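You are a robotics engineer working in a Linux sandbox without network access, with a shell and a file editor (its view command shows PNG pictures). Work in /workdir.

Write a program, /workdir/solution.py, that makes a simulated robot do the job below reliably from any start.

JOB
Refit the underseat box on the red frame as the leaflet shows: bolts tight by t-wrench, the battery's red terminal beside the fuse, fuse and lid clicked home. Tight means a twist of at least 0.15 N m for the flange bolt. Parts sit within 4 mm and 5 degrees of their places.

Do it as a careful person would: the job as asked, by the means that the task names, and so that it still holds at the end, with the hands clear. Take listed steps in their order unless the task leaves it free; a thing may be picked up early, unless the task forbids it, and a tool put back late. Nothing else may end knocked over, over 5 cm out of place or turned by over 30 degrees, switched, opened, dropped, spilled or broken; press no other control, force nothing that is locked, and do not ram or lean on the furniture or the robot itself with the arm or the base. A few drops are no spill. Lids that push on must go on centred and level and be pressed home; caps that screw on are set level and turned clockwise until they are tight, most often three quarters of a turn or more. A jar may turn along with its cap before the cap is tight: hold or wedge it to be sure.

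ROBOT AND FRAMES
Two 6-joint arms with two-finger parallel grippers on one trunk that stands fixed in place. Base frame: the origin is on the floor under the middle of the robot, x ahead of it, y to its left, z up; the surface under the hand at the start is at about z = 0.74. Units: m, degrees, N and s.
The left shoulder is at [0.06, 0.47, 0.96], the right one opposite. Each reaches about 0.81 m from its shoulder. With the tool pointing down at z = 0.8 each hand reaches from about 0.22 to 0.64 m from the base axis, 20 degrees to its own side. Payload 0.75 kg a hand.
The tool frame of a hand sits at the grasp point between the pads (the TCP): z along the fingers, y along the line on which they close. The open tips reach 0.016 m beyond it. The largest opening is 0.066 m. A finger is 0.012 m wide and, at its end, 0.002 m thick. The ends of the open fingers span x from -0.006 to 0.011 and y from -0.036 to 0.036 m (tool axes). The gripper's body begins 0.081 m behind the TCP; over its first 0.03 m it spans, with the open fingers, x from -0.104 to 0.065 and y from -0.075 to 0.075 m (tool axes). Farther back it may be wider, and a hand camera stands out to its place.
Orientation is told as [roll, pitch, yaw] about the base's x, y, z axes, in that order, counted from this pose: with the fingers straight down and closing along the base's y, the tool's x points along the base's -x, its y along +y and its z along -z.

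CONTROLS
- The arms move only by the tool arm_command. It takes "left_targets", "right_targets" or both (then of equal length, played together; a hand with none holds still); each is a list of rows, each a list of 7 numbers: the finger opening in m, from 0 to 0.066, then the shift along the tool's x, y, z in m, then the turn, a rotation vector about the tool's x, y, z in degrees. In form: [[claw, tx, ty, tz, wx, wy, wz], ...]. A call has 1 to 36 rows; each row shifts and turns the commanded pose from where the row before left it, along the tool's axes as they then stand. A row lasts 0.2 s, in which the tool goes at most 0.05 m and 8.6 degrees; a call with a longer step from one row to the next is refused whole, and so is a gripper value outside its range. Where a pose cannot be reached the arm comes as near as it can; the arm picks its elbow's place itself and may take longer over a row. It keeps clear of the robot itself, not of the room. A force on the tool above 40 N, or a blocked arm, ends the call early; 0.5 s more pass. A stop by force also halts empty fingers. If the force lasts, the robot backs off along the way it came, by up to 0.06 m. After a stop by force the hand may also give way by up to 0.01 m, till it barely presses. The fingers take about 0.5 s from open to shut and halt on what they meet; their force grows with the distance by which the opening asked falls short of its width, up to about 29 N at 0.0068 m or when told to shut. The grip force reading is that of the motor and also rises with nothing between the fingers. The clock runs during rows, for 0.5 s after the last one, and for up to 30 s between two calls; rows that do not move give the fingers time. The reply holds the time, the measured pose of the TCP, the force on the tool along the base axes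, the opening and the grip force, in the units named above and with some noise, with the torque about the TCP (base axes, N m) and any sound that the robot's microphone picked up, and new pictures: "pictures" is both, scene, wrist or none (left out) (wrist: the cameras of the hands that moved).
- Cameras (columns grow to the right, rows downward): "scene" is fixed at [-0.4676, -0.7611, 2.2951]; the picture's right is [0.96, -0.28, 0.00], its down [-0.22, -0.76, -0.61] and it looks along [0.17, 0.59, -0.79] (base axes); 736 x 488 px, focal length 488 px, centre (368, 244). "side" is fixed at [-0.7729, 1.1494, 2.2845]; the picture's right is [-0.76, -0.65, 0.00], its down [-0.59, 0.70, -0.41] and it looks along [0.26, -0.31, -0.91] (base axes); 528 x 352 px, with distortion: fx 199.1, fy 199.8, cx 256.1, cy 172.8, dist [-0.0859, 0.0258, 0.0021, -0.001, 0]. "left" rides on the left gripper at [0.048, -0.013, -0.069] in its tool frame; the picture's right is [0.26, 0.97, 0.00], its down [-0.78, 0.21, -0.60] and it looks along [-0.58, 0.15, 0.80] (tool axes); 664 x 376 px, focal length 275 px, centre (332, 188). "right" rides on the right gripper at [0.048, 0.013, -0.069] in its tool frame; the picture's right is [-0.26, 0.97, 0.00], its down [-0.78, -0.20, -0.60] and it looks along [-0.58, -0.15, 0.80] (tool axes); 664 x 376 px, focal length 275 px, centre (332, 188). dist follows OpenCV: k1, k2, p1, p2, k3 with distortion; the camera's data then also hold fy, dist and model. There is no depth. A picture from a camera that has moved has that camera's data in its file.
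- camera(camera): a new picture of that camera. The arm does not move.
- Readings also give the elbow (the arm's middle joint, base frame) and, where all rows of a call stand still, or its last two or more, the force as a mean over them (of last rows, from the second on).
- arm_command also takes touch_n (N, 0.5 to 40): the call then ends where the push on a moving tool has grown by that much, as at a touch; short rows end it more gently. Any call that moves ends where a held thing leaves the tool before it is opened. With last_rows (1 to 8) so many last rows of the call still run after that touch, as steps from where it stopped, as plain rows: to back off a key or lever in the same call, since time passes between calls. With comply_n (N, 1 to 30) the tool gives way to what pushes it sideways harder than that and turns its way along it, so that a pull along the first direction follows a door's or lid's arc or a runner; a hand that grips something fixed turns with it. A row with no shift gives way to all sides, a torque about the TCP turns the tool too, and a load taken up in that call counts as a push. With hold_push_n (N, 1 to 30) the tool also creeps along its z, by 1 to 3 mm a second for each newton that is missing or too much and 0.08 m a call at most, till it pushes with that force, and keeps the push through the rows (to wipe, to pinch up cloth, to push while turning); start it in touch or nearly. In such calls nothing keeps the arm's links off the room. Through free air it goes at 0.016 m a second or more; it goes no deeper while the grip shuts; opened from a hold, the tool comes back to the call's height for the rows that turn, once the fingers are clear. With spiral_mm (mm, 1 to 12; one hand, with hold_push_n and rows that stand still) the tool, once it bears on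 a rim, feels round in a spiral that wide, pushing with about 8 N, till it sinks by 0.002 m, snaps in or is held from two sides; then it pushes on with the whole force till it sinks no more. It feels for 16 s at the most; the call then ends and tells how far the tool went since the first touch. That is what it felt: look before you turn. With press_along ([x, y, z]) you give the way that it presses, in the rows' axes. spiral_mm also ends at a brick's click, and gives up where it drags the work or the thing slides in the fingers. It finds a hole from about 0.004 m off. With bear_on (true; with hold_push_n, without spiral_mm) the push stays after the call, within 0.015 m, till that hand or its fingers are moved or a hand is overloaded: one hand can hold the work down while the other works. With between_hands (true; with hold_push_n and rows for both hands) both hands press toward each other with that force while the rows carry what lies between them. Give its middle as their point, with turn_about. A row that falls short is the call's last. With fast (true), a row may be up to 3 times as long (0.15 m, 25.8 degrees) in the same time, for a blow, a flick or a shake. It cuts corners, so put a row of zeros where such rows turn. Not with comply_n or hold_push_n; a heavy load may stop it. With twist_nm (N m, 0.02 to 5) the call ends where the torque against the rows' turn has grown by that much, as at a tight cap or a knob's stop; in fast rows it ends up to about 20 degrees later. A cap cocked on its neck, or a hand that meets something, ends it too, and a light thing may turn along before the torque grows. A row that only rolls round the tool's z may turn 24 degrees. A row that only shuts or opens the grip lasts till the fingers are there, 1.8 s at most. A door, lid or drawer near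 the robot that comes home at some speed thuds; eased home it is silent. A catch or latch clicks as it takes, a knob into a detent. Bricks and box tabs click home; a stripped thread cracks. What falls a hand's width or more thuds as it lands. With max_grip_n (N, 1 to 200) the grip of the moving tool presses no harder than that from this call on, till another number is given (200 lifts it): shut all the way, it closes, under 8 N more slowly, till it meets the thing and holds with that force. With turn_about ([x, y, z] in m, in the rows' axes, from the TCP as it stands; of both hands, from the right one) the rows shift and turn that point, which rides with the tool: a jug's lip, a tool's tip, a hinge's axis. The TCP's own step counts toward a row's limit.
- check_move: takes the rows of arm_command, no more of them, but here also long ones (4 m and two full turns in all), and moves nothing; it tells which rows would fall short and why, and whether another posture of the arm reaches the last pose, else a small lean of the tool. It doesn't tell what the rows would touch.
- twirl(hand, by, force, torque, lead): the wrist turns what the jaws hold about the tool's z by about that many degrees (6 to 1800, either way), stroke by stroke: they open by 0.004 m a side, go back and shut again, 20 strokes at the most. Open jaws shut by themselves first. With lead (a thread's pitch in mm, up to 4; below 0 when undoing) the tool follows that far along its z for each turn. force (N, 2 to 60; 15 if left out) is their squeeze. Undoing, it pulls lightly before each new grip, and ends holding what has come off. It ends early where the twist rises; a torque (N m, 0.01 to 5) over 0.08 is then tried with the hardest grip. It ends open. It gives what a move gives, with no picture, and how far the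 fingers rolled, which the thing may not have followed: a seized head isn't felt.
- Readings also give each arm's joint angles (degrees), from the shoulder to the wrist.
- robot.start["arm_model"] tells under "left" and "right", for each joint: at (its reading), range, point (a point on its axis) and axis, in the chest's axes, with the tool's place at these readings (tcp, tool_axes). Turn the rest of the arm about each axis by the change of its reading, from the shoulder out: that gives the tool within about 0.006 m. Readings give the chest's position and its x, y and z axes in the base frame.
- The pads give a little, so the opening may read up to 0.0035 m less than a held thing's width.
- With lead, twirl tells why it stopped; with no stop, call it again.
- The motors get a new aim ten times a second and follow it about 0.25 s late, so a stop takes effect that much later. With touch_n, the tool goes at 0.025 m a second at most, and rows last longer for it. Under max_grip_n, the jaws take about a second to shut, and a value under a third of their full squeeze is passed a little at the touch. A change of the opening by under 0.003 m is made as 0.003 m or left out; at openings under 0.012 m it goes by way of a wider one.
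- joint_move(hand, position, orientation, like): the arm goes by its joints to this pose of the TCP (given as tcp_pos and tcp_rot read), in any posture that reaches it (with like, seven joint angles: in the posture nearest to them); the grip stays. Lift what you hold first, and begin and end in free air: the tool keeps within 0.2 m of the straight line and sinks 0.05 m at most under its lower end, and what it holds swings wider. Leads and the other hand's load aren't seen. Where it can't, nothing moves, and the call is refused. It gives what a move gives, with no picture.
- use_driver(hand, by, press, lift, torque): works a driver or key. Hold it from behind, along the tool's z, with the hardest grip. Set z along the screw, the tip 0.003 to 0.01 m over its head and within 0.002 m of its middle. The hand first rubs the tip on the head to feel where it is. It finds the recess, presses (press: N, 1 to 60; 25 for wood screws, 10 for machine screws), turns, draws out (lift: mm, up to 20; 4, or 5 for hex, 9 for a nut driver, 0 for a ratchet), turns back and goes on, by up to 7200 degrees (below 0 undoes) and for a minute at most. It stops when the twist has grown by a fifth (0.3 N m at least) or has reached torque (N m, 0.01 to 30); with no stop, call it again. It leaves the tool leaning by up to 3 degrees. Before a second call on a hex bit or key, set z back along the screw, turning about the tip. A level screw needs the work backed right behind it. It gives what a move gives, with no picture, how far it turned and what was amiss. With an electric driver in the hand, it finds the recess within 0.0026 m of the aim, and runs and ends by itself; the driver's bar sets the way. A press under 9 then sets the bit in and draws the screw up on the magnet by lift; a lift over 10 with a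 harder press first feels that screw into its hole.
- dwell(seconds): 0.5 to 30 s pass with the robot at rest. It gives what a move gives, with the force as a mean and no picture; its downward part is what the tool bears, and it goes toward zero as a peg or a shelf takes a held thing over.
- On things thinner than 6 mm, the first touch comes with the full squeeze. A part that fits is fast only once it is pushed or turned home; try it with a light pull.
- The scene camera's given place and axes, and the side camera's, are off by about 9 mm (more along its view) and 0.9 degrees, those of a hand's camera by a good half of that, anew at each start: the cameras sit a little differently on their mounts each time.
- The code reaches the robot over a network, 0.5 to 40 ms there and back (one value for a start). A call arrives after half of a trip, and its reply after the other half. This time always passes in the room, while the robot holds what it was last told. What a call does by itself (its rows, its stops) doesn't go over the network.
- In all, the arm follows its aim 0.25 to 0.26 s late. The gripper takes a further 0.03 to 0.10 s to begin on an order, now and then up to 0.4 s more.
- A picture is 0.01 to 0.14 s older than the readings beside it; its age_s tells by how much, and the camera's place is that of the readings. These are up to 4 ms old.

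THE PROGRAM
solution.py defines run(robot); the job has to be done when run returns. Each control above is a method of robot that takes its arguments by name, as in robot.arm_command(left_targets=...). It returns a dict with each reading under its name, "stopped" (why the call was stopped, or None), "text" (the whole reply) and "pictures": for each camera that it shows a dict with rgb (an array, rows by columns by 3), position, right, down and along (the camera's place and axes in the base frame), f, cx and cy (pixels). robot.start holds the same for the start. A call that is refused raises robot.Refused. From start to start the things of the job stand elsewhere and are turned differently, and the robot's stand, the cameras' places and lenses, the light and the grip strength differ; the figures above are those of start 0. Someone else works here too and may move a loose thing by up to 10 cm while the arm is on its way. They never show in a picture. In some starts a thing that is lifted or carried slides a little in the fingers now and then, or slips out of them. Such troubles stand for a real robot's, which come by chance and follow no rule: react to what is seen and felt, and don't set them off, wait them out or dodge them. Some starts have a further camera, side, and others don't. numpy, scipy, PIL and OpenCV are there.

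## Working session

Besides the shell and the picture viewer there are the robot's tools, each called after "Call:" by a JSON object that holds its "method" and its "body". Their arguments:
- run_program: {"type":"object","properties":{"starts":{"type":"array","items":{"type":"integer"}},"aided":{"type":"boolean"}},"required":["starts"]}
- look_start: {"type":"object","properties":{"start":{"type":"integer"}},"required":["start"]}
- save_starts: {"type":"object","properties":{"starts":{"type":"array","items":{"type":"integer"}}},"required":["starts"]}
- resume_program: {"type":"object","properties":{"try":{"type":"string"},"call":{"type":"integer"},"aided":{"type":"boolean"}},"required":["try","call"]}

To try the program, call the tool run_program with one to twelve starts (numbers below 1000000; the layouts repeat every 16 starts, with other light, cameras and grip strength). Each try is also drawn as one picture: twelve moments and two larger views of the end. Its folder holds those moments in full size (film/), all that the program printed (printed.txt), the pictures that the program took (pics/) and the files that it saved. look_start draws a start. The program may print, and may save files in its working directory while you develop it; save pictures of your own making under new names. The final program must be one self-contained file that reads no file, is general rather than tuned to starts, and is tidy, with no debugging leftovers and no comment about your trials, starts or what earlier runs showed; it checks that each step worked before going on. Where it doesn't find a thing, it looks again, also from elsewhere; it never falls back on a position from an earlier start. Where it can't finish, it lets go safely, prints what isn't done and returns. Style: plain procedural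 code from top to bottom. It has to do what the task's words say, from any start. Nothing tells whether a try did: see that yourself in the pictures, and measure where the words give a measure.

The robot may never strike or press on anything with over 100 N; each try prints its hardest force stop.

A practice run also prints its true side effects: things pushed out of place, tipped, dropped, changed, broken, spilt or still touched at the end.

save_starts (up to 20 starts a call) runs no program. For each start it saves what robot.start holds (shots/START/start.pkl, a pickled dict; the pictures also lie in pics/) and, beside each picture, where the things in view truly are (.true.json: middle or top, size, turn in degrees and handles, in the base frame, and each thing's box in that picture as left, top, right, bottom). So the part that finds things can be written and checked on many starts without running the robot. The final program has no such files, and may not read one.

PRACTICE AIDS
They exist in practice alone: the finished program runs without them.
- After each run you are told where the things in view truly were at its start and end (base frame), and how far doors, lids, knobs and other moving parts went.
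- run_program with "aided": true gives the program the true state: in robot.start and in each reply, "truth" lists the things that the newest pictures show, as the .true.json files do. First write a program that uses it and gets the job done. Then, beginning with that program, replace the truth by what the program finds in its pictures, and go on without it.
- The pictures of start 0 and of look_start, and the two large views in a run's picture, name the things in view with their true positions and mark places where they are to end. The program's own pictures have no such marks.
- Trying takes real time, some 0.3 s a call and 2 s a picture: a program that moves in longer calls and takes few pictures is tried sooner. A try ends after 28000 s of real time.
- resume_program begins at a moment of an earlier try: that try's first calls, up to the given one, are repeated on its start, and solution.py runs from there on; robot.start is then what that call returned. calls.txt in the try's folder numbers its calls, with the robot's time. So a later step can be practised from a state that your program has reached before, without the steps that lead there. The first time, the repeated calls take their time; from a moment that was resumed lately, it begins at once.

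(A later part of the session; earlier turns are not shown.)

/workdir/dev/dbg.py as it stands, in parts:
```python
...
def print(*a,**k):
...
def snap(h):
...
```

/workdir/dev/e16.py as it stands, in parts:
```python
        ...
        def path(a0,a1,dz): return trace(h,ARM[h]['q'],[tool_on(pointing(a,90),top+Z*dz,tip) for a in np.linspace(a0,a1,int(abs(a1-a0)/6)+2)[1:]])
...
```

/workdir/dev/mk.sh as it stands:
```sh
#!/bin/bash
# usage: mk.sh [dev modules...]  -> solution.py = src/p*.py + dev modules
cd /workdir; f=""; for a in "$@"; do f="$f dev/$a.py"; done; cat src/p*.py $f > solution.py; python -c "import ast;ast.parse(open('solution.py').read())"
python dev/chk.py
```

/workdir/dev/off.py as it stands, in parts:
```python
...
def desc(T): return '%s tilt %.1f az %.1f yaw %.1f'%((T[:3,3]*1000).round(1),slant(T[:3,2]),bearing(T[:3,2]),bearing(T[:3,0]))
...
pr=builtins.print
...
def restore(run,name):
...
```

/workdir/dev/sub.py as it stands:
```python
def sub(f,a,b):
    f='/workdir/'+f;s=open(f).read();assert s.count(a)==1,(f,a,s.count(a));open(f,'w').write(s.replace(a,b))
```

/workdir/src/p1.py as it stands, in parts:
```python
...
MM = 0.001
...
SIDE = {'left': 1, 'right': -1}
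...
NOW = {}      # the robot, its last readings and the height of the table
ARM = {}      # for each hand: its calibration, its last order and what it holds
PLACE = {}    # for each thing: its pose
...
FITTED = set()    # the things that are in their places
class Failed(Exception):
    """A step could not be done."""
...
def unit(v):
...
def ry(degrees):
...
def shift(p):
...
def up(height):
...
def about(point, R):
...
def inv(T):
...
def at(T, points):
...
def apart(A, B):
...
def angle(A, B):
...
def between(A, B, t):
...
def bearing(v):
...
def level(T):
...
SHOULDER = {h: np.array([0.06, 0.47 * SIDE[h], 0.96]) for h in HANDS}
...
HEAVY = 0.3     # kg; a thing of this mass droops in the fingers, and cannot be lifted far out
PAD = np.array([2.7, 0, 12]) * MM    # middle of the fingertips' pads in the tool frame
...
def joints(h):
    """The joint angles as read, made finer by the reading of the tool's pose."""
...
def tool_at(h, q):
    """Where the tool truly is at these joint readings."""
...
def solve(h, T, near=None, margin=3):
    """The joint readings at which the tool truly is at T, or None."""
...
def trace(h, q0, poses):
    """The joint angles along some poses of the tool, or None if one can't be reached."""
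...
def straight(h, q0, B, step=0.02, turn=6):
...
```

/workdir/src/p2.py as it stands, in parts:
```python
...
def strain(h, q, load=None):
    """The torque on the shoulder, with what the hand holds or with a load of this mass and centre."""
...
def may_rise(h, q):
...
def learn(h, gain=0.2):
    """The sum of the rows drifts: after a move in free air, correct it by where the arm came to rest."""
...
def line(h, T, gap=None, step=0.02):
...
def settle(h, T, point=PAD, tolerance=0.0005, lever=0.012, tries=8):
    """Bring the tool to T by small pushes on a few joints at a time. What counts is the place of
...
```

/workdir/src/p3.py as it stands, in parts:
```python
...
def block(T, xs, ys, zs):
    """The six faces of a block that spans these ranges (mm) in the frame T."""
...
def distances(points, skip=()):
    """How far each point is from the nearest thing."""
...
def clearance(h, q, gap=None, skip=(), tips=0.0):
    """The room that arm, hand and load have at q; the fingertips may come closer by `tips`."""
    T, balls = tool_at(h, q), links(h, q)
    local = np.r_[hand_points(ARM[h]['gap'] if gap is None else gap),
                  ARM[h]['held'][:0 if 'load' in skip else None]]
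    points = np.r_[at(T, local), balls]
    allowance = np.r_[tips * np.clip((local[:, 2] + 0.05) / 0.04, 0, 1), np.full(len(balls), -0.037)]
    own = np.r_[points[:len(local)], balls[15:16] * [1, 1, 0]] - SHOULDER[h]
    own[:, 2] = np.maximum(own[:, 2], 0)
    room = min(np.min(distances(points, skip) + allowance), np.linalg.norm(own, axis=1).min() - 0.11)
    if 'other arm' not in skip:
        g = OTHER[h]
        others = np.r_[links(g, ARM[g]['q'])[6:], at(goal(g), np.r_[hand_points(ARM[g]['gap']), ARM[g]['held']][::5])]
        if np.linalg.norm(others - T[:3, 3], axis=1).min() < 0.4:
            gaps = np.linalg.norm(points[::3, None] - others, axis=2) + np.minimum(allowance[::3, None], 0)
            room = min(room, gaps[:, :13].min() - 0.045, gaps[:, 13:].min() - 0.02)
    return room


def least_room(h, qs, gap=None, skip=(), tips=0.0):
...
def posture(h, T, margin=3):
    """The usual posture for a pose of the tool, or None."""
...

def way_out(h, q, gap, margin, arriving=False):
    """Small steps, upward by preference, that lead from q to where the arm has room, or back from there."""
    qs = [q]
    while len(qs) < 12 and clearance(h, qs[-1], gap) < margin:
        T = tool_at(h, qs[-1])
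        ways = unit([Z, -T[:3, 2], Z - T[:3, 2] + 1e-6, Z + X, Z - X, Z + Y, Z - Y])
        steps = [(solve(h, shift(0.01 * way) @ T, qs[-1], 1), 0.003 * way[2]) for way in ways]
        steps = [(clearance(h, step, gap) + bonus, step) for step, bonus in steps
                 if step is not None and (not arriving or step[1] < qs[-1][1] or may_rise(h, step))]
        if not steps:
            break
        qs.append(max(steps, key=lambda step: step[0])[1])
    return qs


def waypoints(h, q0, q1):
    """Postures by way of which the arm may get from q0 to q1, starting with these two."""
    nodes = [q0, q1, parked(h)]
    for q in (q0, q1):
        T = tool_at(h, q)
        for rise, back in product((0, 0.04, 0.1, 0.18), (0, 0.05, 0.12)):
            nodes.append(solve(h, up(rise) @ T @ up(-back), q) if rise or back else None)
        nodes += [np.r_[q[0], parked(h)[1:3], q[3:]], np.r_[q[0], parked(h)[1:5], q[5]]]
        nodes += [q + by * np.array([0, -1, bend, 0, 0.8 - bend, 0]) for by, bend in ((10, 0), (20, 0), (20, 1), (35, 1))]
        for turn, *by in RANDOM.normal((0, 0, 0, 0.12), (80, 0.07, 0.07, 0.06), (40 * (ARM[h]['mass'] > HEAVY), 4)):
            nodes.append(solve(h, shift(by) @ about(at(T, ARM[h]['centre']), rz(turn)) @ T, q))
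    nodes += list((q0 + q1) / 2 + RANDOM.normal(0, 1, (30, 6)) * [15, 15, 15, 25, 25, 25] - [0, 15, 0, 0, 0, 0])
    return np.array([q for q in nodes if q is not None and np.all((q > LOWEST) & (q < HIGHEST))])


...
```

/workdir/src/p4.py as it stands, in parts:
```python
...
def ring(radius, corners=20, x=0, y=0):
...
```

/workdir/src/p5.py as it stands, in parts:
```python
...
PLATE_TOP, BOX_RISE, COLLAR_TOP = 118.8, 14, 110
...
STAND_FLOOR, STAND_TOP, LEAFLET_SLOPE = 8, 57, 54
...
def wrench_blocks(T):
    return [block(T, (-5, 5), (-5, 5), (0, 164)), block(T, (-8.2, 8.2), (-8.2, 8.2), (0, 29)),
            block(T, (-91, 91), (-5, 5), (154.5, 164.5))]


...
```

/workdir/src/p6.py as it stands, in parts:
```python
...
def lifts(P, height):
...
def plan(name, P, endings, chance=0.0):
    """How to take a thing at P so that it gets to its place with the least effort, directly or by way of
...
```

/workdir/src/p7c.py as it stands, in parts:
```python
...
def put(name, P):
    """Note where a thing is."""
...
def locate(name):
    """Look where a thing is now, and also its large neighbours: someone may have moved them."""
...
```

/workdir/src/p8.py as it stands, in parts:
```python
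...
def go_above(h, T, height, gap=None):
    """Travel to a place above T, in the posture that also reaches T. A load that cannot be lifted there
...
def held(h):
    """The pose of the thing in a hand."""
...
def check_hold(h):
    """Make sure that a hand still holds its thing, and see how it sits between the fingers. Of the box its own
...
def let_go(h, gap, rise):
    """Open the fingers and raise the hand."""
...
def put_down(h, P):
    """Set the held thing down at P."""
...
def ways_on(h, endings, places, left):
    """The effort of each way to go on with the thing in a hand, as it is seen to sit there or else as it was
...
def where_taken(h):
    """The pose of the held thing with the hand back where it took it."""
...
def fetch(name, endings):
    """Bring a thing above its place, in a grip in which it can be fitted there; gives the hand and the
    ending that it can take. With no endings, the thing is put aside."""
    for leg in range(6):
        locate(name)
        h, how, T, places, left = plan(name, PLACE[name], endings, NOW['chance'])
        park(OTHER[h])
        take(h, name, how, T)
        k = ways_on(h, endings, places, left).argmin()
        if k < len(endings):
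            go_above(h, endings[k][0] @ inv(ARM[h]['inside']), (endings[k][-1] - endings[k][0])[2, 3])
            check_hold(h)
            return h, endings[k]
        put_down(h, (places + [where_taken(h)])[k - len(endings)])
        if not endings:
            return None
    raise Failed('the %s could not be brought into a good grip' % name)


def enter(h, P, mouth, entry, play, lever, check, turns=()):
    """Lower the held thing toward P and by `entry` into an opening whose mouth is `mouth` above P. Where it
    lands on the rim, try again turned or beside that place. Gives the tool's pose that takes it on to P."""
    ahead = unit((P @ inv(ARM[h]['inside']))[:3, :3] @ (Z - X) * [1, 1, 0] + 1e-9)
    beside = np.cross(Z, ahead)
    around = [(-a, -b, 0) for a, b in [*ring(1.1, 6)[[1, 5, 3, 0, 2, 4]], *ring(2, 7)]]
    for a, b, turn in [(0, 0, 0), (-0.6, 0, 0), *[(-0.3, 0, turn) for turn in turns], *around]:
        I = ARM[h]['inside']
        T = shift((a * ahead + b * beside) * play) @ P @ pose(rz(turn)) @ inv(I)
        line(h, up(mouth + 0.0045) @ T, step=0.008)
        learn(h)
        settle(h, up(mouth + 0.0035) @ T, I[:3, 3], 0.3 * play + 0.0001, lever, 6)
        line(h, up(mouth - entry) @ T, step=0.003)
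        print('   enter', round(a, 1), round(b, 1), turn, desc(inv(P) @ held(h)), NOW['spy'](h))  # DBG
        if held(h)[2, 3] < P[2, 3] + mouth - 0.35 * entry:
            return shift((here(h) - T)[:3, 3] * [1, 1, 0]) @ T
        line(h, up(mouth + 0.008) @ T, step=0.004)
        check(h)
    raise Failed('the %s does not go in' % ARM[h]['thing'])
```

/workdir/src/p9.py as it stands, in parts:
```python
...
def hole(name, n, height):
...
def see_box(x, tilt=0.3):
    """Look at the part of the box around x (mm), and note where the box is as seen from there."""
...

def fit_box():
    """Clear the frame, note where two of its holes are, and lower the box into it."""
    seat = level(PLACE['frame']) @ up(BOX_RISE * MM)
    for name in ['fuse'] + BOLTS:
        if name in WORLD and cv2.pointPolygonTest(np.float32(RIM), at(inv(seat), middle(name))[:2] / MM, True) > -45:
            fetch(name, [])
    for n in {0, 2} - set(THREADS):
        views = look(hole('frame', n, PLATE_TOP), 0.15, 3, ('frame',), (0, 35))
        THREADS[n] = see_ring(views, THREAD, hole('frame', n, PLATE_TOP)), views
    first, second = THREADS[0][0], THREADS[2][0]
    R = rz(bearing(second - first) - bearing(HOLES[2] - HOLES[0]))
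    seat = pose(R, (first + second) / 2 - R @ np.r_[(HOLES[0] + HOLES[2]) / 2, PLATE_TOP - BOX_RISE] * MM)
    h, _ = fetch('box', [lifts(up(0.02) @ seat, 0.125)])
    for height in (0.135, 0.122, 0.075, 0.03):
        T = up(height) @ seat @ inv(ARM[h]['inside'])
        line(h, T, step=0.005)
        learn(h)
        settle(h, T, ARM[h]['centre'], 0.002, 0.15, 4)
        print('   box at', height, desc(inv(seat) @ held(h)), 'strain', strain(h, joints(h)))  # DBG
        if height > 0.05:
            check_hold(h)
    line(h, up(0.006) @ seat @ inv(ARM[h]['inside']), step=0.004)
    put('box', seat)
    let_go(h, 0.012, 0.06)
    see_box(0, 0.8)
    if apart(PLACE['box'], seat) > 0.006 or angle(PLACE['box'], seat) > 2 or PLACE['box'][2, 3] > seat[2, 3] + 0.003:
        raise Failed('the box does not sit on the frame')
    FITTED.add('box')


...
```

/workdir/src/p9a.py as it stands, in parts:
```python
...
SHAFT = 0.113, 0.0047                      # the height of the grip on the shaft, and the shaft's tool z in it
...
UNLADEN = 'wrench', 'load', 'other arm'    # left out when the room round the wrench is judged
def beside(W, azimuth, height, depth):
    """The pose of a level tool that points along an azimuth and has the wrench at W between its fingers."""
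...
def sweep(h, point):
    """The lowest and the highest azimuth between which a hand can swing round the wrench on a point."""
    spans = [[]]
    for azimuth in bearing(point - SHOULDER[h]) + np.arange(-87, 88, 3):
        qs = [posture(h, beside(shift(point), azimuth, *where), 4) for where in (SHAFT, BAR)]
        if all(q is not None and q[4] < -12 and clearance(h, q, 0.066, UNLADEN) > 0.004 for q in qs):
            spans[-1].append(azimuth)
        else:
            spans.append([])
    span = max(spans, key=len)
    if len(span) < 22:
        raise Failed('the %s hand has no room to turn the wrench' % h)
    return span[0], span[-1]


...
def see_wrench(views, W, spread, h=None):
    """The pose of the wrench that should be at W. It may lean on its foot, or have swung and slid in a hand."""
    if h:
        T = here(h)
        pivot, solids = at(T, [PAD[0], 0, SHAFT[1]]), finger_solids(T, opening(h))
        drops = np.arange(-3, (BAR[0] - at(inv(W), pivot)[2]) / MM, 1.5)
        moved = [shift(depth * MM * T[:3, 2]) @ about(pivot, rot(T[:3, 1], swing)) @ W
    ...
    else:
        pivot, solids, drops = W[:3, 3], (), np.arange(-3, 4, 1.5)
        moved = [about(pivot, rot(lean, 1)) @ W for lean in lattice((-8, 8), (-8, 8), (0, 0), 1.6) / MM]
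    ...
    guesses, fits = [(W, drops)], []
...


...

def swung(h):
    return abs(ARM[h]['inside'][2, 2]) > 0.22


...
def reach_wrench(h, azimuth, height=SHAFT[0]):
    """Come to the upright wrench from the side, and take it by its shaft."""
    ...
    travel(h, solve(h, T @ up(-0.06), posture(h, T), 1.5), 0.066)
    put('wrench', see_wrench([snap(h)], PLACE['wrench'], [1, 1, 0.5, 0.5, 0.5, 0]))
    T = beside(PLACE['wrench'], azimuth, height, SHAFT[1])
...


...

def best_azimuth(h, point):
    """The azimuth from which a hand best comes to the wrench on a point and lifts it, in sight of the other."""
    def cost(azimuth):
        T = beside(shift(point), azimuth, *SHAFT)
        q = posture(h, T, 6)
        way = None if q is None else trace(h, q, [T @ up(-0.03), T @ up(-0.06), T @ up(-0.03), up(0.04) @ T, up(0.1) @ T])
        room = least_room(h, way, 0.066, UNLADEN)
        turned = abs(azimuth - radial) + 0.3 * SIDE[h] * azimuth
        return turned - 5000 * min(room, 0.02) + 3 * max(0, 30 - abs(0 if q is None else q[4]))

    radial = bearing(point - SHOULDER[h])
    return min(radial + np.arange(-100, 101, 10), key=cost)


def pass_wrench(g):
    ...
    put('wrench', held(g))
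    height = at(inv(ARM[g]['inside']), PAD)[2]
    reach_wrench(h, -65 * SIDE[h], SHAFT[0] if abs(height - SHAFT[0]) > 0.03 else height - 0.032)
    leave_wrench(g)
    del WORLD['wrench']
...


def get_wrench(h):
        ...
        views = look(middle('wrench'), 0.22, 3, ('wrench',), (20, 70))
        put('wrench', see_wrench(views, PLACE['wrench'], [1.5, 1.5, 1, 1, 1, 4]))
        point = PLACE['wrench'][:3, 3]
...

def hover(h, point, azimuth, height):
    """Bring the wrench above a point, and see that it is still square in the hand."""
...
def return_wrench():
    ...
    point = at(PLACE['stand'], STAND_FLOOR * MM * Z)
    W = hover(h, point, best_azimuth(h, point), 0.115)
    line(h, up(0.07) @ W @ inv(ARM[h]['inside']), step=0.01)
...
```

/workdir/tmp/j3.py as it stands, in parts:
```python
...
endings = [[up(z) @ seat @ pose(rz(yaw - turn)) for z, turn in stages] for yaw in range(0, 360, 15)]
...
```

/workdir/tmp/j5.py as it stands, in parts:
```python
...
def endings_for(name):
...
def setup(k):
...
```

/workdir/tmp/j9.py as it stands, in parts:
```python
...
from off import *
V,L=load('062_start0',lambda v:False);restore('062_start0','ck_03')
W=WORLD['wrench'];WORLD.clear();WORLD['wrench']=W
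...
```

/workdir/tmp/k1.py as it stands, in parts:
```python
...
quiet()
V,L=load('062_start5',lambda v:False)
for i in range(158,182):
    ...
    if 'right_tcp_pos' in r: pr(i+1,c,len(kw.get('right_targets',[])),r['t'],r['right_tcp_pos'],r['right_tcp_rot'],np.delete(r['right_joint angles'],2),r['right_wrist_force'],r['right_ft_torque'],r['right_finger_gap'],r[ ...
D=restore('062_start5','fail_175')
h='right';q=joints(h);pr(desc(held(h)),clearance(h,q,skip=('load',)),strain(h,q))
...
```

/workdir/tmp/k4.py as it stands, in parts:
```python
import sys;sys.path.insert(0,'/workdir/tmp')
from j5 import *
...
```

```bash
cd /workdir; export OMP_NUM_THREADS=1; mkdir -p tmp/bak/src_1150; cp src/*.py tmp/bak/src_1150; cat > tmp/ed.py <<'E'
exec(open('/workdir/dev/sub.py').read())
s=open('src/p3.py').read()
a=s.index('def way_out');b=s.index('def waypoints')
s=s[:a]+'''def way_out(h, q, gap, margin, arriving=False):
    """Small steps, upward by preference, that lead from q to where the arm has room, or back from there.
    From inside something they only lead up or back."""
    T, best = tool_at(h, q), (clearance(h, q, gap), [q])
    ways = unit([Z, -T[:3, 2], Z - T[:3, 2] + 1e-6, *[side + rise * Z for side in (X, -X, Y, -Y) for rise in (0, 1)]])
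    fringe, seen = [(0, 0, *best)], {(0, 0, 0)}
    while fringe and best[0] < margin and len(seen) < 300:
        _, _, room, qs = heappop(fringe)
        best, inside = max(best, (room, qs), key=lambda way: way[0]), room < -0.003
        for way in ways[:3 if inside else None] if room < margin and len(qs) < 12 else ():
            U = shift(0.01 * way) @ tool_at(h, qs[-1])
            cell = tuple(np.round((U - T)[:3, 3] / 0.004))
            step = None if cell in seen else solve(h, U, qs[-1], 1)
            seen.add(cell)
            if step is not None and (not arriving or step[1] < qs[-1][1] or may_rise(h, step)):
                left = clearance(h, step, gap)
                if inside or left > min(room, 0.008) - 0.0005:
                    heappush(fringe, (0.002 * len(qs) - left - 0.3 * (U - T)[2, 3], len(seen), left, qs + [step]))
    return best[1]


'''+s[b:]
open('src/p3.py','w').write(s)
sub('src/p3.py','''    room = min(np.min(distances(points, skip) + allowance), np.linalg.norm(own, axis=1).min() - 0.11)
''','''    berth = 0.07 if 'shoulder' in skip else 0.11
    room = min(np.min(distances(points, skip) + allowance), np.linalg.norm(own, axis=1).min() - berth)
''')
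sub('src/p5.py','''    return [block(T, (-5, 5), (-5, 5), (0, 164)), block(T, (-8.2, 8.2), (-8.2, 8.2), (0, 29)),
            block(T, (-91, 91), (-5, 5), (154.5, 164.5))]''','''    """Thicker than the wrench, which could else pass between the points that stand for a hand."""
    return [block(T, (-9, 9), (-9, 9), (0, 164)), block(T, (-93, 93), (-9, 9), (150.5, 168.5))]''')
sub('src/p9a.py',"clearance(h, q, 0.066, UNLADEN) > 0.004 for q in qs","clearance(h, q, 0.066, (*UNLADEN, 'shoulder')) > 0.004 for q in qs")
sub('src/p9a.py','''def best_azimuth(h, point):
    """The azimuth from which a hand best comes to the wrench on a point and lifts it, in sight of the other."""
    def cost(azimuth):
        T = beside(shift(point), azimuth, *SHAFT)
        q = posture(h, T, 6)
        way = None if q is None else trace(h, q, [T @ up(-0.03), T @ up(-0.06), T @ up(-0.03), up(0.04) @ T, up(0.1) @ T])
        room = least_room(h, way, 0.066, UNLADEN)
        turned = abs(azimuth - radial) + 0.3 * SIDE[h] * azimuth
        return turned - 5000 * min(room, 0.02) + 3 * max(0, 30 - abs(0 if q is None else q[4]))
''','''def best_azimuth(h, point, height=SHAFT[0]):
    """The azimuth from which a hand best comes to the wrench on a point and lifts it, in sight of the other."""
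    def cost(azimuth):
        T = beside(shift(point), azimuth, height, SHAFT[1])
        q = posture(h, T, 6)
        way = q is not None and trace(h, q, [T @ up(-0.03), T @ up(-0.06), T @ up(-0.03), *lifts(T, 0.125)])
        if not way:
            return np.inf
        bent = -np.array(way)[:, 4]
        awkward = abs(azimuth - radial) + 0.3 * SIDE[h] * azimuth + 3 * max(0, 30 - bent[0]) + 5 * max(0, bent.max() - 98)
        return awkward - 5000 * min(least_room(h, way, 0.066, UNLADEN), 0.02)
''')
sub('src/p9a.py',"return min(radial + np.arange(-100, 101, 10), key=cost)","return min(radial + np.arange(-100, 101, 5), key=cost)")
sub('src/p9a.py',"""    height = at(inv(ARM[g]['inside']), PAD)[2]
    reach_wrench(h, -65 * SIDE[h], SHAFT[0] if abs(height - SHAFT[0]) > 0.03 else height - 0.032)
""","""    height = grip_height(g)
    reach_wrench(h, -65 * SIDE[h], height - 0.032 if height > 0.092 else max(SHAFT[0], height + 0.032))
""")
sub('src/p9a.py',"""def swung(h):""","""def grip_height(h):
    return at(inv(ARM[h]['inside']), PAD)[2]


def swung(h):""")
sub('src/p9a.py',"W = hover(h, point, best_azimuth(h, point), 0.115)","W = hover(h, point, best_azimuth(h, point, grip_height(h)), 0.115)")
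sub('src/p9a.py',"pivot, solids, drops = W[:3, 3], (), np.arange(-3, 4, 1.5)","pivot, solids, drops = W[:3, 3], (), 1.5 * np.arange(-2 * spread[2], 2 * spread[2] + 1)")
sub('src/p9a.py',"see_wrench([snap(h)], PLACE['wrench'], [1, 1, 0.5, 0.5, 0.5, 0])","see_wrench([snap(h)], PLACE['wrench'], [1, 1, 1, 0.5, 0.5, 0])")
sub('src/p9a.py',"see_wrench(views, PLACE['wrench'], [1.5, 1.5, 1, 1, 1, 4])","see_wrench(views, PLACE['wrench'], [1.5, 1.5, 4, 1, 1, 4])")
# enter
sub('src/p8.py','''    around = [(-a, -b, 0) for a, b in [*ring(1.1, 6)[[1, 5, 3, 0, 2, 4]], *ring(2, 7)]]
    for a, b, turn in [(0, 0, 0), (-0.6, 0, 0), *[(-0.3, 0, turn) for turn in turns], *around]:
''','''    around = [(-a, -b, 0) for a, b in [(0, 0), (0.6, 0), *ring(1.1, 6)[[1, 5, 3, 0, 2, 4]], *ring(2, 7)]]
    for a, b, turn in around[:4] + [(-0.3, 0, turn) for turn in turns] + around[4:]:
''')
sub('src/p8.py','''        if held(h)[2, 3] < P[2, 3] + mouth - 0.35 * entry:
            return''','''        if 0.35 < sunk() < 0.6:    # it may only have slid in the fingers
            check(h)
        if sunk() > 0.35:
            return''')
sub('src/p8.py','''    ahead = unit((P @''','''    def sunk():
        return (P[2, 3] + mouth - held(h)[2, 3]) / entry

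    ahead = unit((P @''')
# fetch
sub('src/p8.py','''        k = ways_on(h, endings, places, left).argmin()
        if k < len(endings):
            go_above(h, endings[k][0] @ inv(ARM[h]['inside']), (endings[k][-1] - endings[k][0])[2, 3])
            check_hold(h)
            return h, endings[k]
        put_down(h, (places + [where_taken(h)])[k - len(endings)])
''','''        costs = ways_on(h, endings, places, left)
        while costs.argmin() < len(endings):
            k = costs.argmin()
            go_above(h, endings[k][0] @ inv(ARM[h]['inside']), (endings[k][-1] - endings[k][0])[2, 3])
            check_hold(h)
            costs = np.where(np.isinf(costs), np.inf, ways_on(h, endings, places, left))
            if np.isfinite(costs[k]) or ARM[h]['mass'] > HEAVY:
                return h, endings[k]
        put_down(h, (places + [where_taken(h)])[costs.argmin() - len(endings)])
''')
# box
sub('src/p9.py','''def fit_box():
    """Clear the frame, note where two of its holes are, and lower the box into it."""
''','''def eased(h, P):
    """The tool's pose that has the box at P. If the box has swung so that the hand has no room there, the hand
    turns back as far as it needs to; the frame then swings the box back."""
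    tools = [P @ between(inv(ARM[h]['inside']), ARM[h]['grip']['tool'], t) for t in np.linspace(0, 1, 11)]
    return max(tools, key=lambda T: min(least_room(h, straight(h, ARM[h]['q'], T), 0.012, ('load',), 0.002), 0.006))


def lower_box(seat):
    h, _ = fetch('box', [lifts(up(0.02) @ seat, 0.125)])
    for height in (0.135, 0.122, 0.075, 0.045):
        T = eased(h, up(height) @ seat)
        line(h, T, step=0.005)
        learn(h)
        settle(h, T, ARM[h]['centre'], 0.002, 0.15, 4)
        print('   box at', height, desc(inv(seat) @ held(h)), 'strain', strain(h, joints(h)))  # DBG
        if height > 0.05:
            check_hold(h)
    for height in (0.025, 0.006):
        line(h, eased(h, up(height) @ seat), step=0.004)
        print('   box at', height, desc(inv(seat) @ held(h)), NOW['read'][h + '_wrist_force'])  # DBG
    put('box', seat)
    let_go(h, 0.012, 0.06)
    see_box(0, 0.8)


def fit_box():
    """Clear the frame, note where two of its holes are, and lower the box into it."""
    def seated():
        B = PLACE['box']
        return apart(B, seat) < 0.006 and angle(B, seat) < 2 and B[2, 3] < seat[2, 3] + 0.003

''')
s=open('src/p9.py').read()
a=s.index("    h, _ = fetch('box', [lifts(up(0.02) @ seat, 0.125)])\n    for height in (0.135, 0.122, 0.075, 0.03)");b=s.index("    FITTED.add('box')")
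s=s[:a]+'''    if apart(PLACE['box'], seat) < 0.15:
        locate('box')
    if not seated():
        lower_box(seat)
    if not seated():
        raise Failed('the box does not sit on the frame')
'''+s[b:]
open('src/p9.py','w').write(s)
E
python tmp/ed.py; dev/mk.sh dbg stop
cat > tmp/k5.py <<'E'
import sys;sys.path.insert(0,'/workdir/tmp')
from j5 import *
D=restore('062_start5','fail_175');h='right'
seat = level(PLACE['frame']) @ up(BOX_RISE * MM)
ARM[h]['q']=solve(h,up(0.122)@seat@inv(ARM[h]['inside']))
for z in (0.075,0.045,0.025,0.006):
    T=eased(h,up(z)@seat);ARM[h]['q']=solve(h,T);pr(z,desc(inv(seat)@T@ARM[h]['inside']),clearance(h,ARM[h]['q'],0.012,('load',),0.002),strain(h,ARM[h]['q']))
for k in range(16):
    setup(k);e,seat=endings_for('box');put('box',seat);p=at(PLACE['stand'], STAND_FLOOR * MM * Z)
    for n in ['battery','lid']: pass
    pr(k,[round(best_azimuth('left',p,z)) for z in (0.113,0.081,0.06)],round(bearing(p-SHOULDER['left'])),[np.round(sweep('left' if n<2 else 'right',hole('box',n,110))).tolist() for n in range(4)])
D=restore('062_start0','ck_03')
for n,P in list(PLACE.items()): put(n,P)
e,seat=endings_for('bolt 1');h,how,T,places,left=plan('bolt 1',PLACE['bolt 1'],e);pr(desc(T))
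q=posture(h,up(0.035)@T);t=time.time();qs=way_out(h,q,0.024,0.015);pr(time.time()-t)
for q in qs: pr(desc(tool_at(h,q)),clearance(h,q,0.024))
E
python tmp/k5.py
```

```text
0.075 [ 0. -0. 75.] tilt 0.0 az -108.0 yaw -0.0 0.031183589862089467 11.66387560518977
0.045 [ 0. -0. 45.] tilt 0.0 az -108.0 yaw -0.0 0.00859038116609423 11.771656676408252
0.025 [10.4 -4.3 15.7] tilt 7.1 az 152.9 yaw -0.4 0.0063939107235408965 11.986231378792294
0.006 [ 34.1 -14.9 -16.9] tilt 21.4 az 152.3 yaw -0.2 -0.004756715798882429 12.449947611582534
0 [-48, -48, -43] 12 [[-104.0, 40.0], [-104.0, 49.0], [-31.0, 119.0], [-39.0, 105.0]]
1 [-42, -42, -37] -12 [[-120.0, 36.0], [-96.0, 24.0], [-47.0, 97.0], [-60.0, 96.0]]
2 [-42, -42, -37] -12 [[-120.0, 36.0], [-96.0, 24.0], [-47.0, 97.0], [-60.0, 96.0]]
3 [-48, -48, -43] 12 [[-104.0, 40.0], [-101.0, 52.0], [-31.0, 119.0], [-39.0, 105.0]]
4 [-45, -45, -40] -5 [[-116.0, 40.0], [-101.0, 37.0], [-44.0, 106.0], [-49.0, 95.0]]
5 [-22, -22, -22] 3 [[-109.0, 47.0], [-89.0, 37.0], [-45.0, 108.0], [-29.0, 79.0]]
6 [-42, -42, -37] 3 [[-108.0, 42.0], [-103.0, 47.0], [-39.0, 111.0], [-39.0, 93.0]]
7 [-60, -55, -55] -5 [[-116.0, 34.0], [-113.0, 43.0], [-38.0, 106.0], [-53.0, 103.0]]
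8 [-66, -66, -61] 4 [[-113.0, 31.0], [-108.0, 42.0], [-25.0, 116.0], [-44.0, 109.0]]
9 [-79, -89, -84] -19 [[-129.0, 21.0], [-123.0, 30.0], [-26.0, 100.0], [-48.0, 99.0]]
10 [-70, -70, -65] -15 [[-124.0, 26.0], [-120.0, 36.0], [-34.0, 98.0], [-53.0, 97.0]]
11 [-60, -60, -55] -5 [[-116.0, 34.0], [-113.0, 43.0], [-38.0, 106.0], [-53.0, 103.0]]
12 [-45, -45, -40] 10 [[-104.0, 46.0], [-102.0, 54.0], [-35.0, 115.0], [-29.0, 91.0]]
13 [-48, -48, -43] 12 [[-107.0, 40.0], [-104.0, 49.0], [-31.0, 119.0], [-39.0, 105.0]]
14 [-56, -56, -51] -21 [[-127.0, 29.0], [-105.0, 21.0], [-47.0, 91.0], [-60.0, 93.0]]
15 [-60, -60, -55] -5 [[-116.0, 34.0], [-113.0, 43.0], [-38.0, 106.0], [-53.0, 103.0]]
[442.9 473.9 758.2] tilt 176.6 az 157.1 yaw 157.1
0.0850822925567627
[442.9 473.9 793.2] tilt 176.6 az 157.1 yaw 157.1 0.0034622157585298963
[442.9 463.9 793.2] tilt 176.6 az 157.1 yaw 157.1 0.0034650261164440588
[442.9 453.9 793.2] tilt 176.6 az 157.1 yaw 157.1 0.0034678364743581103
[442.9 443.9 793.2] tilt 176.6 az 157.1 yaw 157.1 0.010879800702371378
[442.9 433.9 793.2] tilt 176.6 az 157.1 yaw 157.1 0.020879790123489173
```

```bash
cd /workdir; export OMP_NUM_THREADS=1; cat > tmp/ed.py <<'E'
exec(open('/workdir/dev/sub.py').read())
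sub('src/p9.py','''    tools = [P @ between(inv(ARM[h]['inside']), ARM[h]['grip']['tool'], t) for t in np.linspace(0, 1, 11)]
    return max(tools, key=lambda T: min(least_room(h, straight(h, ARM[h]['q'], T), 0.012, ('load',), 0.002), 0.006))
''','''    tools = [P @ inv(ARM[h]['inside']) @ about(PAD, ry(turn)) for turn in sorted(range(-30, 31, 3), key=abs)]
    return max(tools, key=lambda T: min(least_room(h, trace(h, ARM[h]['q'], [T]), 0.012, ('load',), 0.03), 0.004))
''')
E
python tmp/ed.py; dev/mk.sh dbg stop
cat > tmp/k5.py <<'E'
import sys;sys.path.insert(0,'/workdir/tmp')
from j5 import *
D=restore('062_start5','fail_175');h='right'
seat = level(PLACE['frame']) @ up(BOX_RISE * MM)
I0=ARM[h]['inside']
for I in (I0,inv(ARM[h]['grip']['tool'])):
  ARM[h]['inside']=I
  ARM[h]['q']=solve(h,up(0.122)@seat@inv(ARM[h]['inside']))
  for z in (0.075,0.045,0.025,0.006):
    T=eased(h,up(z)@seat);ARM[h]['q']=solve(h,T);pr(z,desc(inv(seat)@T@ARM[h]['inside']),clearance(h,ARM[h]['q'],0.012,('load',),0.03),clearance(h,ARM[h]['q'],0.012,('load',),0.0),strain(h,ARM[h]['q']))
E
python tmp/k5.py; (python tmp/j5.py 0 1 2 3 4 5 6 7 > tmp/o1.txt &  python tmp/j5.py 8 9 10 11 12 13 14 15 > tmp/o2.txt; wait); cat tmp/o1.txt tmp/o2.txt | grep -i 'fail\|loop\|hz\|slide\|layout' | tr '\n' ';'
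```

```text
0.075 [ 0. -0. 75.] tilt 0.0 az -108.0 yaw -0.0 0.031183589862089467 0.031183589862089467 11.66387560518977
0.045 [ 0. -0. 45.] tilt 0.0 az -108.0 yaw -0.0 0.00859038116609423 0.00859038116609423 11.771656676408252
0.025 [11.2 -0.2 20.1] tilt 5.8 az 172.3 yaw -1.3 0.0041970147484270415 0.0041970147484270415 11.887711412485633
0.006 [28.7 -1.2 -4.2] tilt 14.6 az 171.3 yaw -3.2 0.008592488913057195 -0.009035694526044913 12.0721433780853
0.075 [ 0.  0. 75.] tilt 0.0 az -179.0 yaw -0.0 0.08814433471378721 0.058144334713787216 12.375921219701505
0.045 [ 0.  0. 45.] tilt 0.0 az -179.0 yaw -0.0 0.05814437337915665 0.02814437337915665 12.437746889563444
0.025 [ 0.  0. 25.] tilt 0.0 az -179.0 yaw -0.0 0.03814439915606835 0.00814439915606835 12.48443153633771
0.006 [0. 0. 6.] tilt 0.0 az -179.0 yaw -0.0 0.023198484251335166 -0.0068015157486648326 12.531917350283823
Still running in the background as job /tmp/bash_jobs.1000/deeb1336fcf6 (pid 32147).
```

```bash
cd /workdir; tail -1 /tmp/bash_jobs.1000/deeb1336fcf6/stdout
```

```text
layout 0 frame [496.  50.];   box r slide1 c1.1 6s;layout 1 frame [ 544. -100.];   battery l slide4 c0.5 (326,1,740) l slide2 c5.4 4s;   fuse FAILED 5s;layout 2 frame [ 546. -100.];   box r slide1 c0.0 (563,-467,740) r slide1 c0.0 14s;   battery l slide10 c0.0 (329,7,740) l c5.1 4s;layout 3 frame [495.  50.];   battery l slide3 c0.0 3s;layout 4 frame [545. -51.];   box r slide4 c0.2 8s;   battery l slide8 c2.7 4s;layout 5 frame [595.   2.];   battery l slide8 c1.8 4s;layout 6 frame [547.   0.];   box r slide2 c1.5 10s;   battery l slide3 c0.1 (332,-6,740) l c0.3 5s;layout 7 frame [495. -51.];   box r slide4 c0.1 5s;   battery l slide2 c0.5 3s;layout 8 frame [446.   0.];layout 9 frame [ 393. -100.];   box r slide1 c0.0 6s;   battery l slide2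 c0.2 4s;layout 10 frame [ 447. -100.];   battery l slide2 c0.0 (476,199,740) l c0.6 6s;layout 11 frame [493. -50.];   bolt 2 l hz1.5 c1.4 6s;   bolt 3 l c0.7 (279,-7,747) r hz0.9 c1.4 12s;   bolt 4 l c2.2 (279,-7,747) r hz0.9 c1.4 11s;   battery l slide3 c0.2 (279,-7,740) l slide3 c0.5 5s;layout 12 frame [545.  49.];   box r slide2 c2.9 8s;   bolt 4 l hz4.4 c2.4 (327,2,747) r c1.9 11s;layout 13 frame [494.  50.];   battery l slide2 c0.0 3s;   fuse FAILED 5s;layout 14 frame [ 497. -150.];   battery l slide10 c0.4 (283,-12,740) r c1.0 5s;layout 15 frame [496. -50.];   battery l slide2 c0.1 (280,0,740) l slide1 c0.5 5s;
```

Call:
{"method": "run_program", "body": {"starts": [9,0,5,14,21,22,23,24], "aided": true}}

```text
start 9: the program ran to its end; ended at 3082 s after 1469 calls; force stops 1, the hardest at 40 N; side effects: none; picture: runs/063_start9/film.png
truly, at the start (base frame, m): underseat box middle [0.579, -0.433, 0.795], turned -178.0 degrees; slim battery middle [0.536, 0.149, 0.787], turned -97.0 degrees; flange bolt middle [0.321, 0.325, 0.75], turned 29.0 degrees; flange bolt middle [0.331, 0.22, 0.746], turned -38.0 degrees; flange bolt middle [0.418, 0.211, 0.747], turned 86.0 degrees; flange bolt middle [0.309, 0.125, 0.747], turned -130.0 degrees; fuse block middle [0.465, 0.394, 0.748], turned 80.0 degrees; battery lid middle [0.445, 0.286, 0.749], turned -90.0 degrees; short t-wrench middle [0.295, 0.39, 0.83], turned 0.0 degrees; leaflet middle [0.713, 0.119, 0.873], turned -90.0 degrees
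truly, at the end (base frame, m): underseat box middle [0.395, -0.101, 0.809], turned -90.0 degrees; slim battery middle [0.536, 0.149, 0.787], turned -97.0 degrees; flange bolt middle [0.48, -0.282, 0.864], turned 165.0 degrees; fuse block middle [0.465, 0.394, 0.748], turned 80.0 degrees; battery lid middle [0.445, 0.286, 0.749], turned -90.0 degrees; coolant bottle middle [0.282, -0.807, 1.059], turned 176.0 degrees; lid middle [0.282, -0.807, 1.163], turned 176.0 degrees; lid middle [0.143, -0.811, 1.121], turned 177.0 degrees; spray can middle [0.143, -0.811, 1.037], turned 177.0 degrees
Not done: tightening bolt 4, the wrench back in its stand, the battery, the fuse, the lid
RESULT t 3081.8 cpu 346 calls 1469 pics 397 troubles ['the right arm was stopped in row 6 (right hand): the force on the tool', 'the wrench is not seen', 'the wrench is not seen', 'the wrench is not seen', 'the wrench is not seen', 'the wrench is not seen']

start 0: the program ran to its end; ended at 3705 s after 1744 calls; force stops 0; side effects: none; picture: runs/063_start0/film.png
truly, at the start (base frame, m): underseat box middle [0.55, -0.319, 0.795], turned -29.0 degrees; slim battery middle [0.544, 0.352, 0.787], turned -114.0 degrees; flange bolt middle [0.442, 0.474, 0.747], turned -140.0 degrees; flange bolt middle [0.388, 0.484, 0.755], turned -108.0 degrees; flange bolt middle [0.429, 0.415, 0.747], turned 37.0 degrees; fuse block middle [0.307, 0.223, 0.748], turned -166.0 degrees; battery lid middle [0.597, 0.506, 0.749], turned 169.0 degrees; short t-wrench middle [0.395, 0.54, 0.83], turned 0.0 degrees; leaflet middle [0.794, 0.387, 0.873], turned -88.0 degrees
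truly, at the end (base frame, m): underseat box middle [0.495, 0.05, 0.809], turned -90.0 degrees; slim battery middle [0.494, 0.162, 0.805], turned -90.0 degrees; flange bolt middle [0.445, 0.232, 0.863], turned -68.0 degrees; flange bolt middle [0.41, -0.132, 0.863], turned -25.0 degrees; battery lid middle [0.495, 0.157, 0.864], turned -90.0 degrees; lid middle [0.243, -0.661, 1.121], turned 177.0 degrees; spray can middle [0.243, -0.661, 1.037], turned 177.0 degrees; coolant bottle middle [0.382, -0.657, 1.059], turned 176.0 degrees; short t-wrench middle [0.395, 0.539, 0.83], turned 56.0 degrees; motor oil bottle middle [0.094, -0.655, 1.059], turned -180.0 degrees; motor oil bottle middle [-0.044, -0.655, 1.059], turned 177.0 degrees
Done.
RESULT t 3704.5 cpu 429 calls 1744 pics 464 troubles ['the bolt 3 could not be brought into a good grip', 'the bolt 3 could not be brought into a good grip']

start 5: the program ran to its end; ended at 3232 s after 1556 calls; force stops 0; side effects: none; picture: runs/063_start5/film.png
truly, at the start (base frame, m): underseat box middle [0.514, -0.381, 0.795], turned -94.0 degrees; slim battery middle [0.719, 0.259, 0.787], turned -122.0 degrees; flange bolt middle [0.482, 0.405, 0.755], turned 114.0 degrees; flange bolt middle [0.531, 0.334, 0.747], turned -146.0 degrees; flange bolt middle [0.401, 0.307, 0.747], turned 124.0 degrees; flange bolt middle [0.452, 0.215, 0.747], turned -144.0 degrees; fuse block middle [0.381, 0.125, 0.748], turned 139.0 degrees; battery lid middle [0.651, 0.385, 0.749], turned -93.0 degrees; short t-wrench middle [0.495, 0.49, 0.83], turned 0.0 degrees
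truly, at the end (base frame, m): underseat box middle [0.595, 0.0, 0.809], turned -90.0 degrees; slim battery middle [0.594, 0.112, 0.805], turned -90.0 degrees; flange bolt middle [0.645, 0.182, 0.863], turned -28.0 degrees; battery lid middle [0.595, 0.107, 0.864], turned -90.0 degrees; lid middle [0.343, -0.711, 1.121], turned 177.0 degrees; motor oil bottle middle [0.194, -0.705, 1.059], turned -180.0 degrees; spray can middle [0.343, -0.711, 1.037], turned 177.0 degrees; lid middle [0.194, -0.705, 1.163], turned -180.0 degrees; short t-wrench middle [0.495, 0.489, 0.83], turned -72.0 degrees; coolant bottle middle [0.483, -0.706, 1.059], turned 176.0 degrees; lid middle [0.483, -0.706, 1.163], turned 176.0 degrees; motor oil bottle middle [0.056, -0.705, 1.059], turned 177.0 degrees; lid middle [0.056, -0.705, 1.163], turned 177.0 degrees
Done.
RESULT t 3232.4 cpu 353 calls 1556 pics 418 troubles []

start 14: the program ran to its end; ended at 3073 s after 1492 calls; force stops 0; side effects: none; picture: runs/063_start14/film.png
truly, at the start (base frame, m): underseat box middle [0.531, -0.471, 0.795], turned -7.0 degrees; slim battery middle [0.639, 0.103, 0.787], turned 13.0 degrees; flange bolt middle [0.432, 0.277, 0.747], turned 115.0 degrees; flange bolt middle [0.438, 0.132, 0.746], turned 65.0 degrees; flange bolt middle [0.517, 0.166, 0.747], turned 52.0 degrees; flange bolt middle [0.389, 0.081, 0.747], turned 78.0 degrees; fuse block middle [0.318, 0.099, 0.748], turned 106.0 degrees; battery lid middle [0.61, 0.293, 0.749], turned 139.0 degrees; short t-wrench middle [0.395, 0.34, 0.83], turned 0.0 degrees
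truly, at the end (base frame, m): underseat box middle [0.496, -0.15, 0.809], turned -90.0 degrees; slim battery middle [0.496, -0.039, 0.805], turned -90.0 degrees; flange bolt middle [0.41, -0.332, 0.863], turned 125.0 degrees; battery lid middle [0.496, -0.043, 0.864], turned -90.0 degrees; short t-wrench middle [0.395, 0.341, 0.83], turned 67.0 degrees; lid middle [0.243, -0.861, 1.121], turned 177.0 degrees; spray can middle [0.243, -0.861, 1.037], turned 177.0 degrees; coolant bottle middle [0.383, -0.856, 1.059], turned 176.0 degrees
Done.
RESULT t 3073.1 cpu 285 calls 1492 pics 399 troubles ['the left hand cannot swing the wrench']

start 21: the program ran to its end; ended at 4343 s after 1900 calls; force stops 0; side effects: none; picture: runs/063_start21/film.png
truly, at the start (base frame, m): underseat box middle [0.513, -0.381, 0.795], turned -94.0 degrees; slim battery middle [0.719, 0.258, 0.787], turned -123.0 degrees; flange bolt middle [0.482, 0.405, 0.755], turned 114.0 degrees; flange bolt middle [0.531, 0.333, 0.747], turned -146.0 degrees; flange bolt middle [0.401, 0.306, 0.747], turned 124.0 degrees; flange bolt middle [0.452, 0.215, 0.747], turned -144.0 degrees; fuse block middle [0.381, 0.125, 0.748], turned 139.0 degrees; battery lid middle [0.651, 0.385, 0.749], turned -93.0 degrees; short t-wrench middle [0.495, 0.49, 0.83], turned 0.0 degrees
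truly, at the end (base frame, m): underseat box middle [0.595, 0.0, 0.809], turned -90.0 degrees; slim battery middle [0.596, 0.112, 0.805], turned -91.0 degrees; flange bolt middle [0.645, 0.182, 0.863], turned -34.0 degrees; battery lid middle [0.595, 0.107, 0.864], turned -90.0 degrees; lid middle [0.343, -0.711, 1.121], turned 177.0 degrees; motor oil bottle middle [0.194, -0.705, 1.059], turned -180.0 degrees; spray can middle [0.343, -0.711, 1.037], turned 177.0 degrees; short t-wrench middle [0.494, 0.489, 0.83], turned 104.0 degrees; coolant bottle middle [0.482, -0.707, 1.059], turned 176.0 degrees; lid middle [0.482, -0.707, 1.163], turned 176.0 degrees; motor oil bottle middle [0.056, -0.705, 1.059], turned 177.0 degrees
Done.
RESULT t 4343.3 cpu 608 calls 1900 pics 481 troubles ['the box is not well in the hand', 'the fingers have landed on something', 'the fuse could not be brought into a good grip', 'the fuse could not be brought into a good grip', 'the fuse could not be brought into a good grip', 'the lid does not click home']

start 22: the program ran to its end; ended at 3032 s after 1413 calls; force stops 0; side effects: none; picture: runs/063_start22/film.png
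truly, at the start (base frame, m): underseat box middle [0.494, -0.441, 0.795], turned 26.0 degrees; slim battery middle [0.635, 0.254, 0.787], turned -92.0 degrees; flange bolt middle [0.433, 0.433, 0.755], turned -62.0 degrees; flange bolt middle [0.388, 0.273, 0.749], turned 158.0 degrees; flange bolt middle [0.482, 0.327, 0.747], turned 84.0 degrees; flange bolt middle [0.487, 0.235, 0.747], turned -132.0 degrees; fuse block middle [0.501, 0.393, 0.748], turned -92.0 degrees; battery lid middle [0.625, 0.407, 0.749], turned 93.0 degrees; short t-wrench middle [0.445, 0.49, 0.83], turned 0.0 degrees
truly, at the end (base frame, m): underseat box middle [0.545, 0.0, 0.809], turned -90.0 degrees; slim battery middle [0.544, 0.113, 0.805], turned -90.0 degrees; flange bolt middle [0.46, -0.182, 0.863], turned -50.0 degrees; battery lid middle [0.545, 0.107, 0.864], turned -90.0 degrees; lid middle [0.293, -0.711, 1.121], turned 177.0 degrees; spray can middle [0.293, -0.711, 1.037], turned 177.0 degrees; short t-wrench middle [0.444, 0.489, 0.83], turned 108.0 degrees; motor oil bottle middle [0.144, -0.705, 1.059], turned -180.0 degrees; lid middle [0.144, -0.705, 1.163], turned -180.0 degrees; coolant bottle middle [0.432, -0.707, 1.059], turned 176.0 degrees; motor oil bottle middle [0.006, -0.705, 1.059], turned 177.0 degrees; lid middle [0.006, -0.705, 1.163], turned 177.0 degrees
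Done.
RESULT t 3031.7 cpu 310 calls 1413 pics 375 troubles []

start 23: the program ran to its end; ended at 2809 s after 1345 calls; force stops 0; side effects: none; picture: runs/063_start23/film.png
truly, at the start (base frame, m): underseat box middle [0.606, -0.415, 0.795], turned -7.0 degrees; slim battery middle [0.605, 0.231, 0.787], turned -91.0 degrees; flange bolt middle [0.369, 0.386, 0.755], turned 167.0 degrees; flange bolt middle [0.321, 0.339, 0.747], turned 51.0 degrees; flange bolt middle [0.431, 0.241, 0.747], turned 139.0 degrees; flange bolt middle [0.523, 0.298, 0.747], turned 129.0 degrees; fuse block middle [0.424, 0.314, 0.753], turned 0.0 degrees; battery lid middle [0.617, 0.357, 0.749], turned -1.0 degrees; short t-wrench middle [0.395, 0.44, 0.83], turned 0.0 degrees
truly, at the end (base frame, m): underseat box middle [0.496, -0.05, 0.809], turned -90.0 degrees; slim battery middle [0.496, 0.061, 0.805], turned -90.0 degrees; flange bolt middle [0.41, -0.232, 0.863], turned -63.0 degrees; fuse block middle [0.444, 0.021, 0.833], turned 90.0 degrees; battery lid middle [0.496, 0.057, 0.864], turned -90.0 degrees; short t-wrench middle [0.394, 0.44, 0.83], turned 81.0 degrees; lid middle [0.243, -0.761, 1.121], turned 177.0 degrees; spray can middle [0.243, -0.761, 1.037], turned 177.0 degrees; coolant bottle middle [0.383, -0.756, 1.059], turned 176.0 degrees; motor oil bottle middle [0.094, -0.755, 1.059], turned -180.0 degrees; motor oil bottle middle [-0.044, -0.755, 1.059], turned 177.0 degrees; lid middle [-0.044, -0.755, 1.163], turned 177.0 degrees
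Done.
RESULT t 2809.4 cpu 270 calls 1345 pics 361 troubles []

start 24: the program ran to its end; ended at 3153 s after 1471 calls; force stops 1, the hardest at 40 N; side effects: none; picture: runs/063_start24/film.png
truly, at the start (base frame, m): underseat box middle [0.5, -0.385, 0.795], turned -77.0 degrees; slim battery middle [0.521, 0.267, 0.787], turned -153.0 degrees; flange bolt middle [0.414, 0.345, 0.747], turned 56.0 degrees; fuse block middle [0.419, 0.27, 0.748], turned 106.0 degrees; battery lid middle [0.545, 0.447, 0.749], turned 146.0 degrees; short t-wrench middle [0.345, 0.49, 0.83], turned 0.0 degrees; leaflet middle [0.774, 0.214, 0.873], turned -92.0 degrees
truly, at the end (base frame, m): underseat box middle [0.445, 0.0, 0.809], turned -90.0 degrees; slim battery middle [0.446, 0.111, 0.805], turned -90.0 degrees; flange bolt middle [0.53, -0.182, 0.863], turned 65.0 degrees; flange bolt middle [0.36, -0.182, 0.863], turned 97.0 degrees; flange bolt middle [0.395, 0.182, 0.863], turned 47.0 degrees; fuse block middle [0.393, 0.071, 0.833], turned -91.0 degrees; battery lid middle [0.445, 0.107, 0.864], turned -90.0 degrees; short t-wrench middle [0.344, 0.49, 0.83], turned -85.0 degrees; coolant bottle middle [0.333, -0.707, 1.059], turned 176.0 degrees; lid middle [0.333, -0.707, 1.163], turned 176.0 degrees; lid middle [0.193, -0.711, 1.121], turned 177.0 degrees; spray can middle [0.193, -0.711, 1.037], turned 177.0 degrees; motor oil bottle middle [0.044, -0.705, 1.059], turned -180.0 degrees; lid middle [0.044, -0.705, 1.163], turned -180.0 degrees
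Done.
RESULT t 3153.3 cpu 341 calls 1471 pics 394 troubles ['the wrench is not seen', 'the left arm was stopped in row 2 (left hand): the force on the tool p']
```

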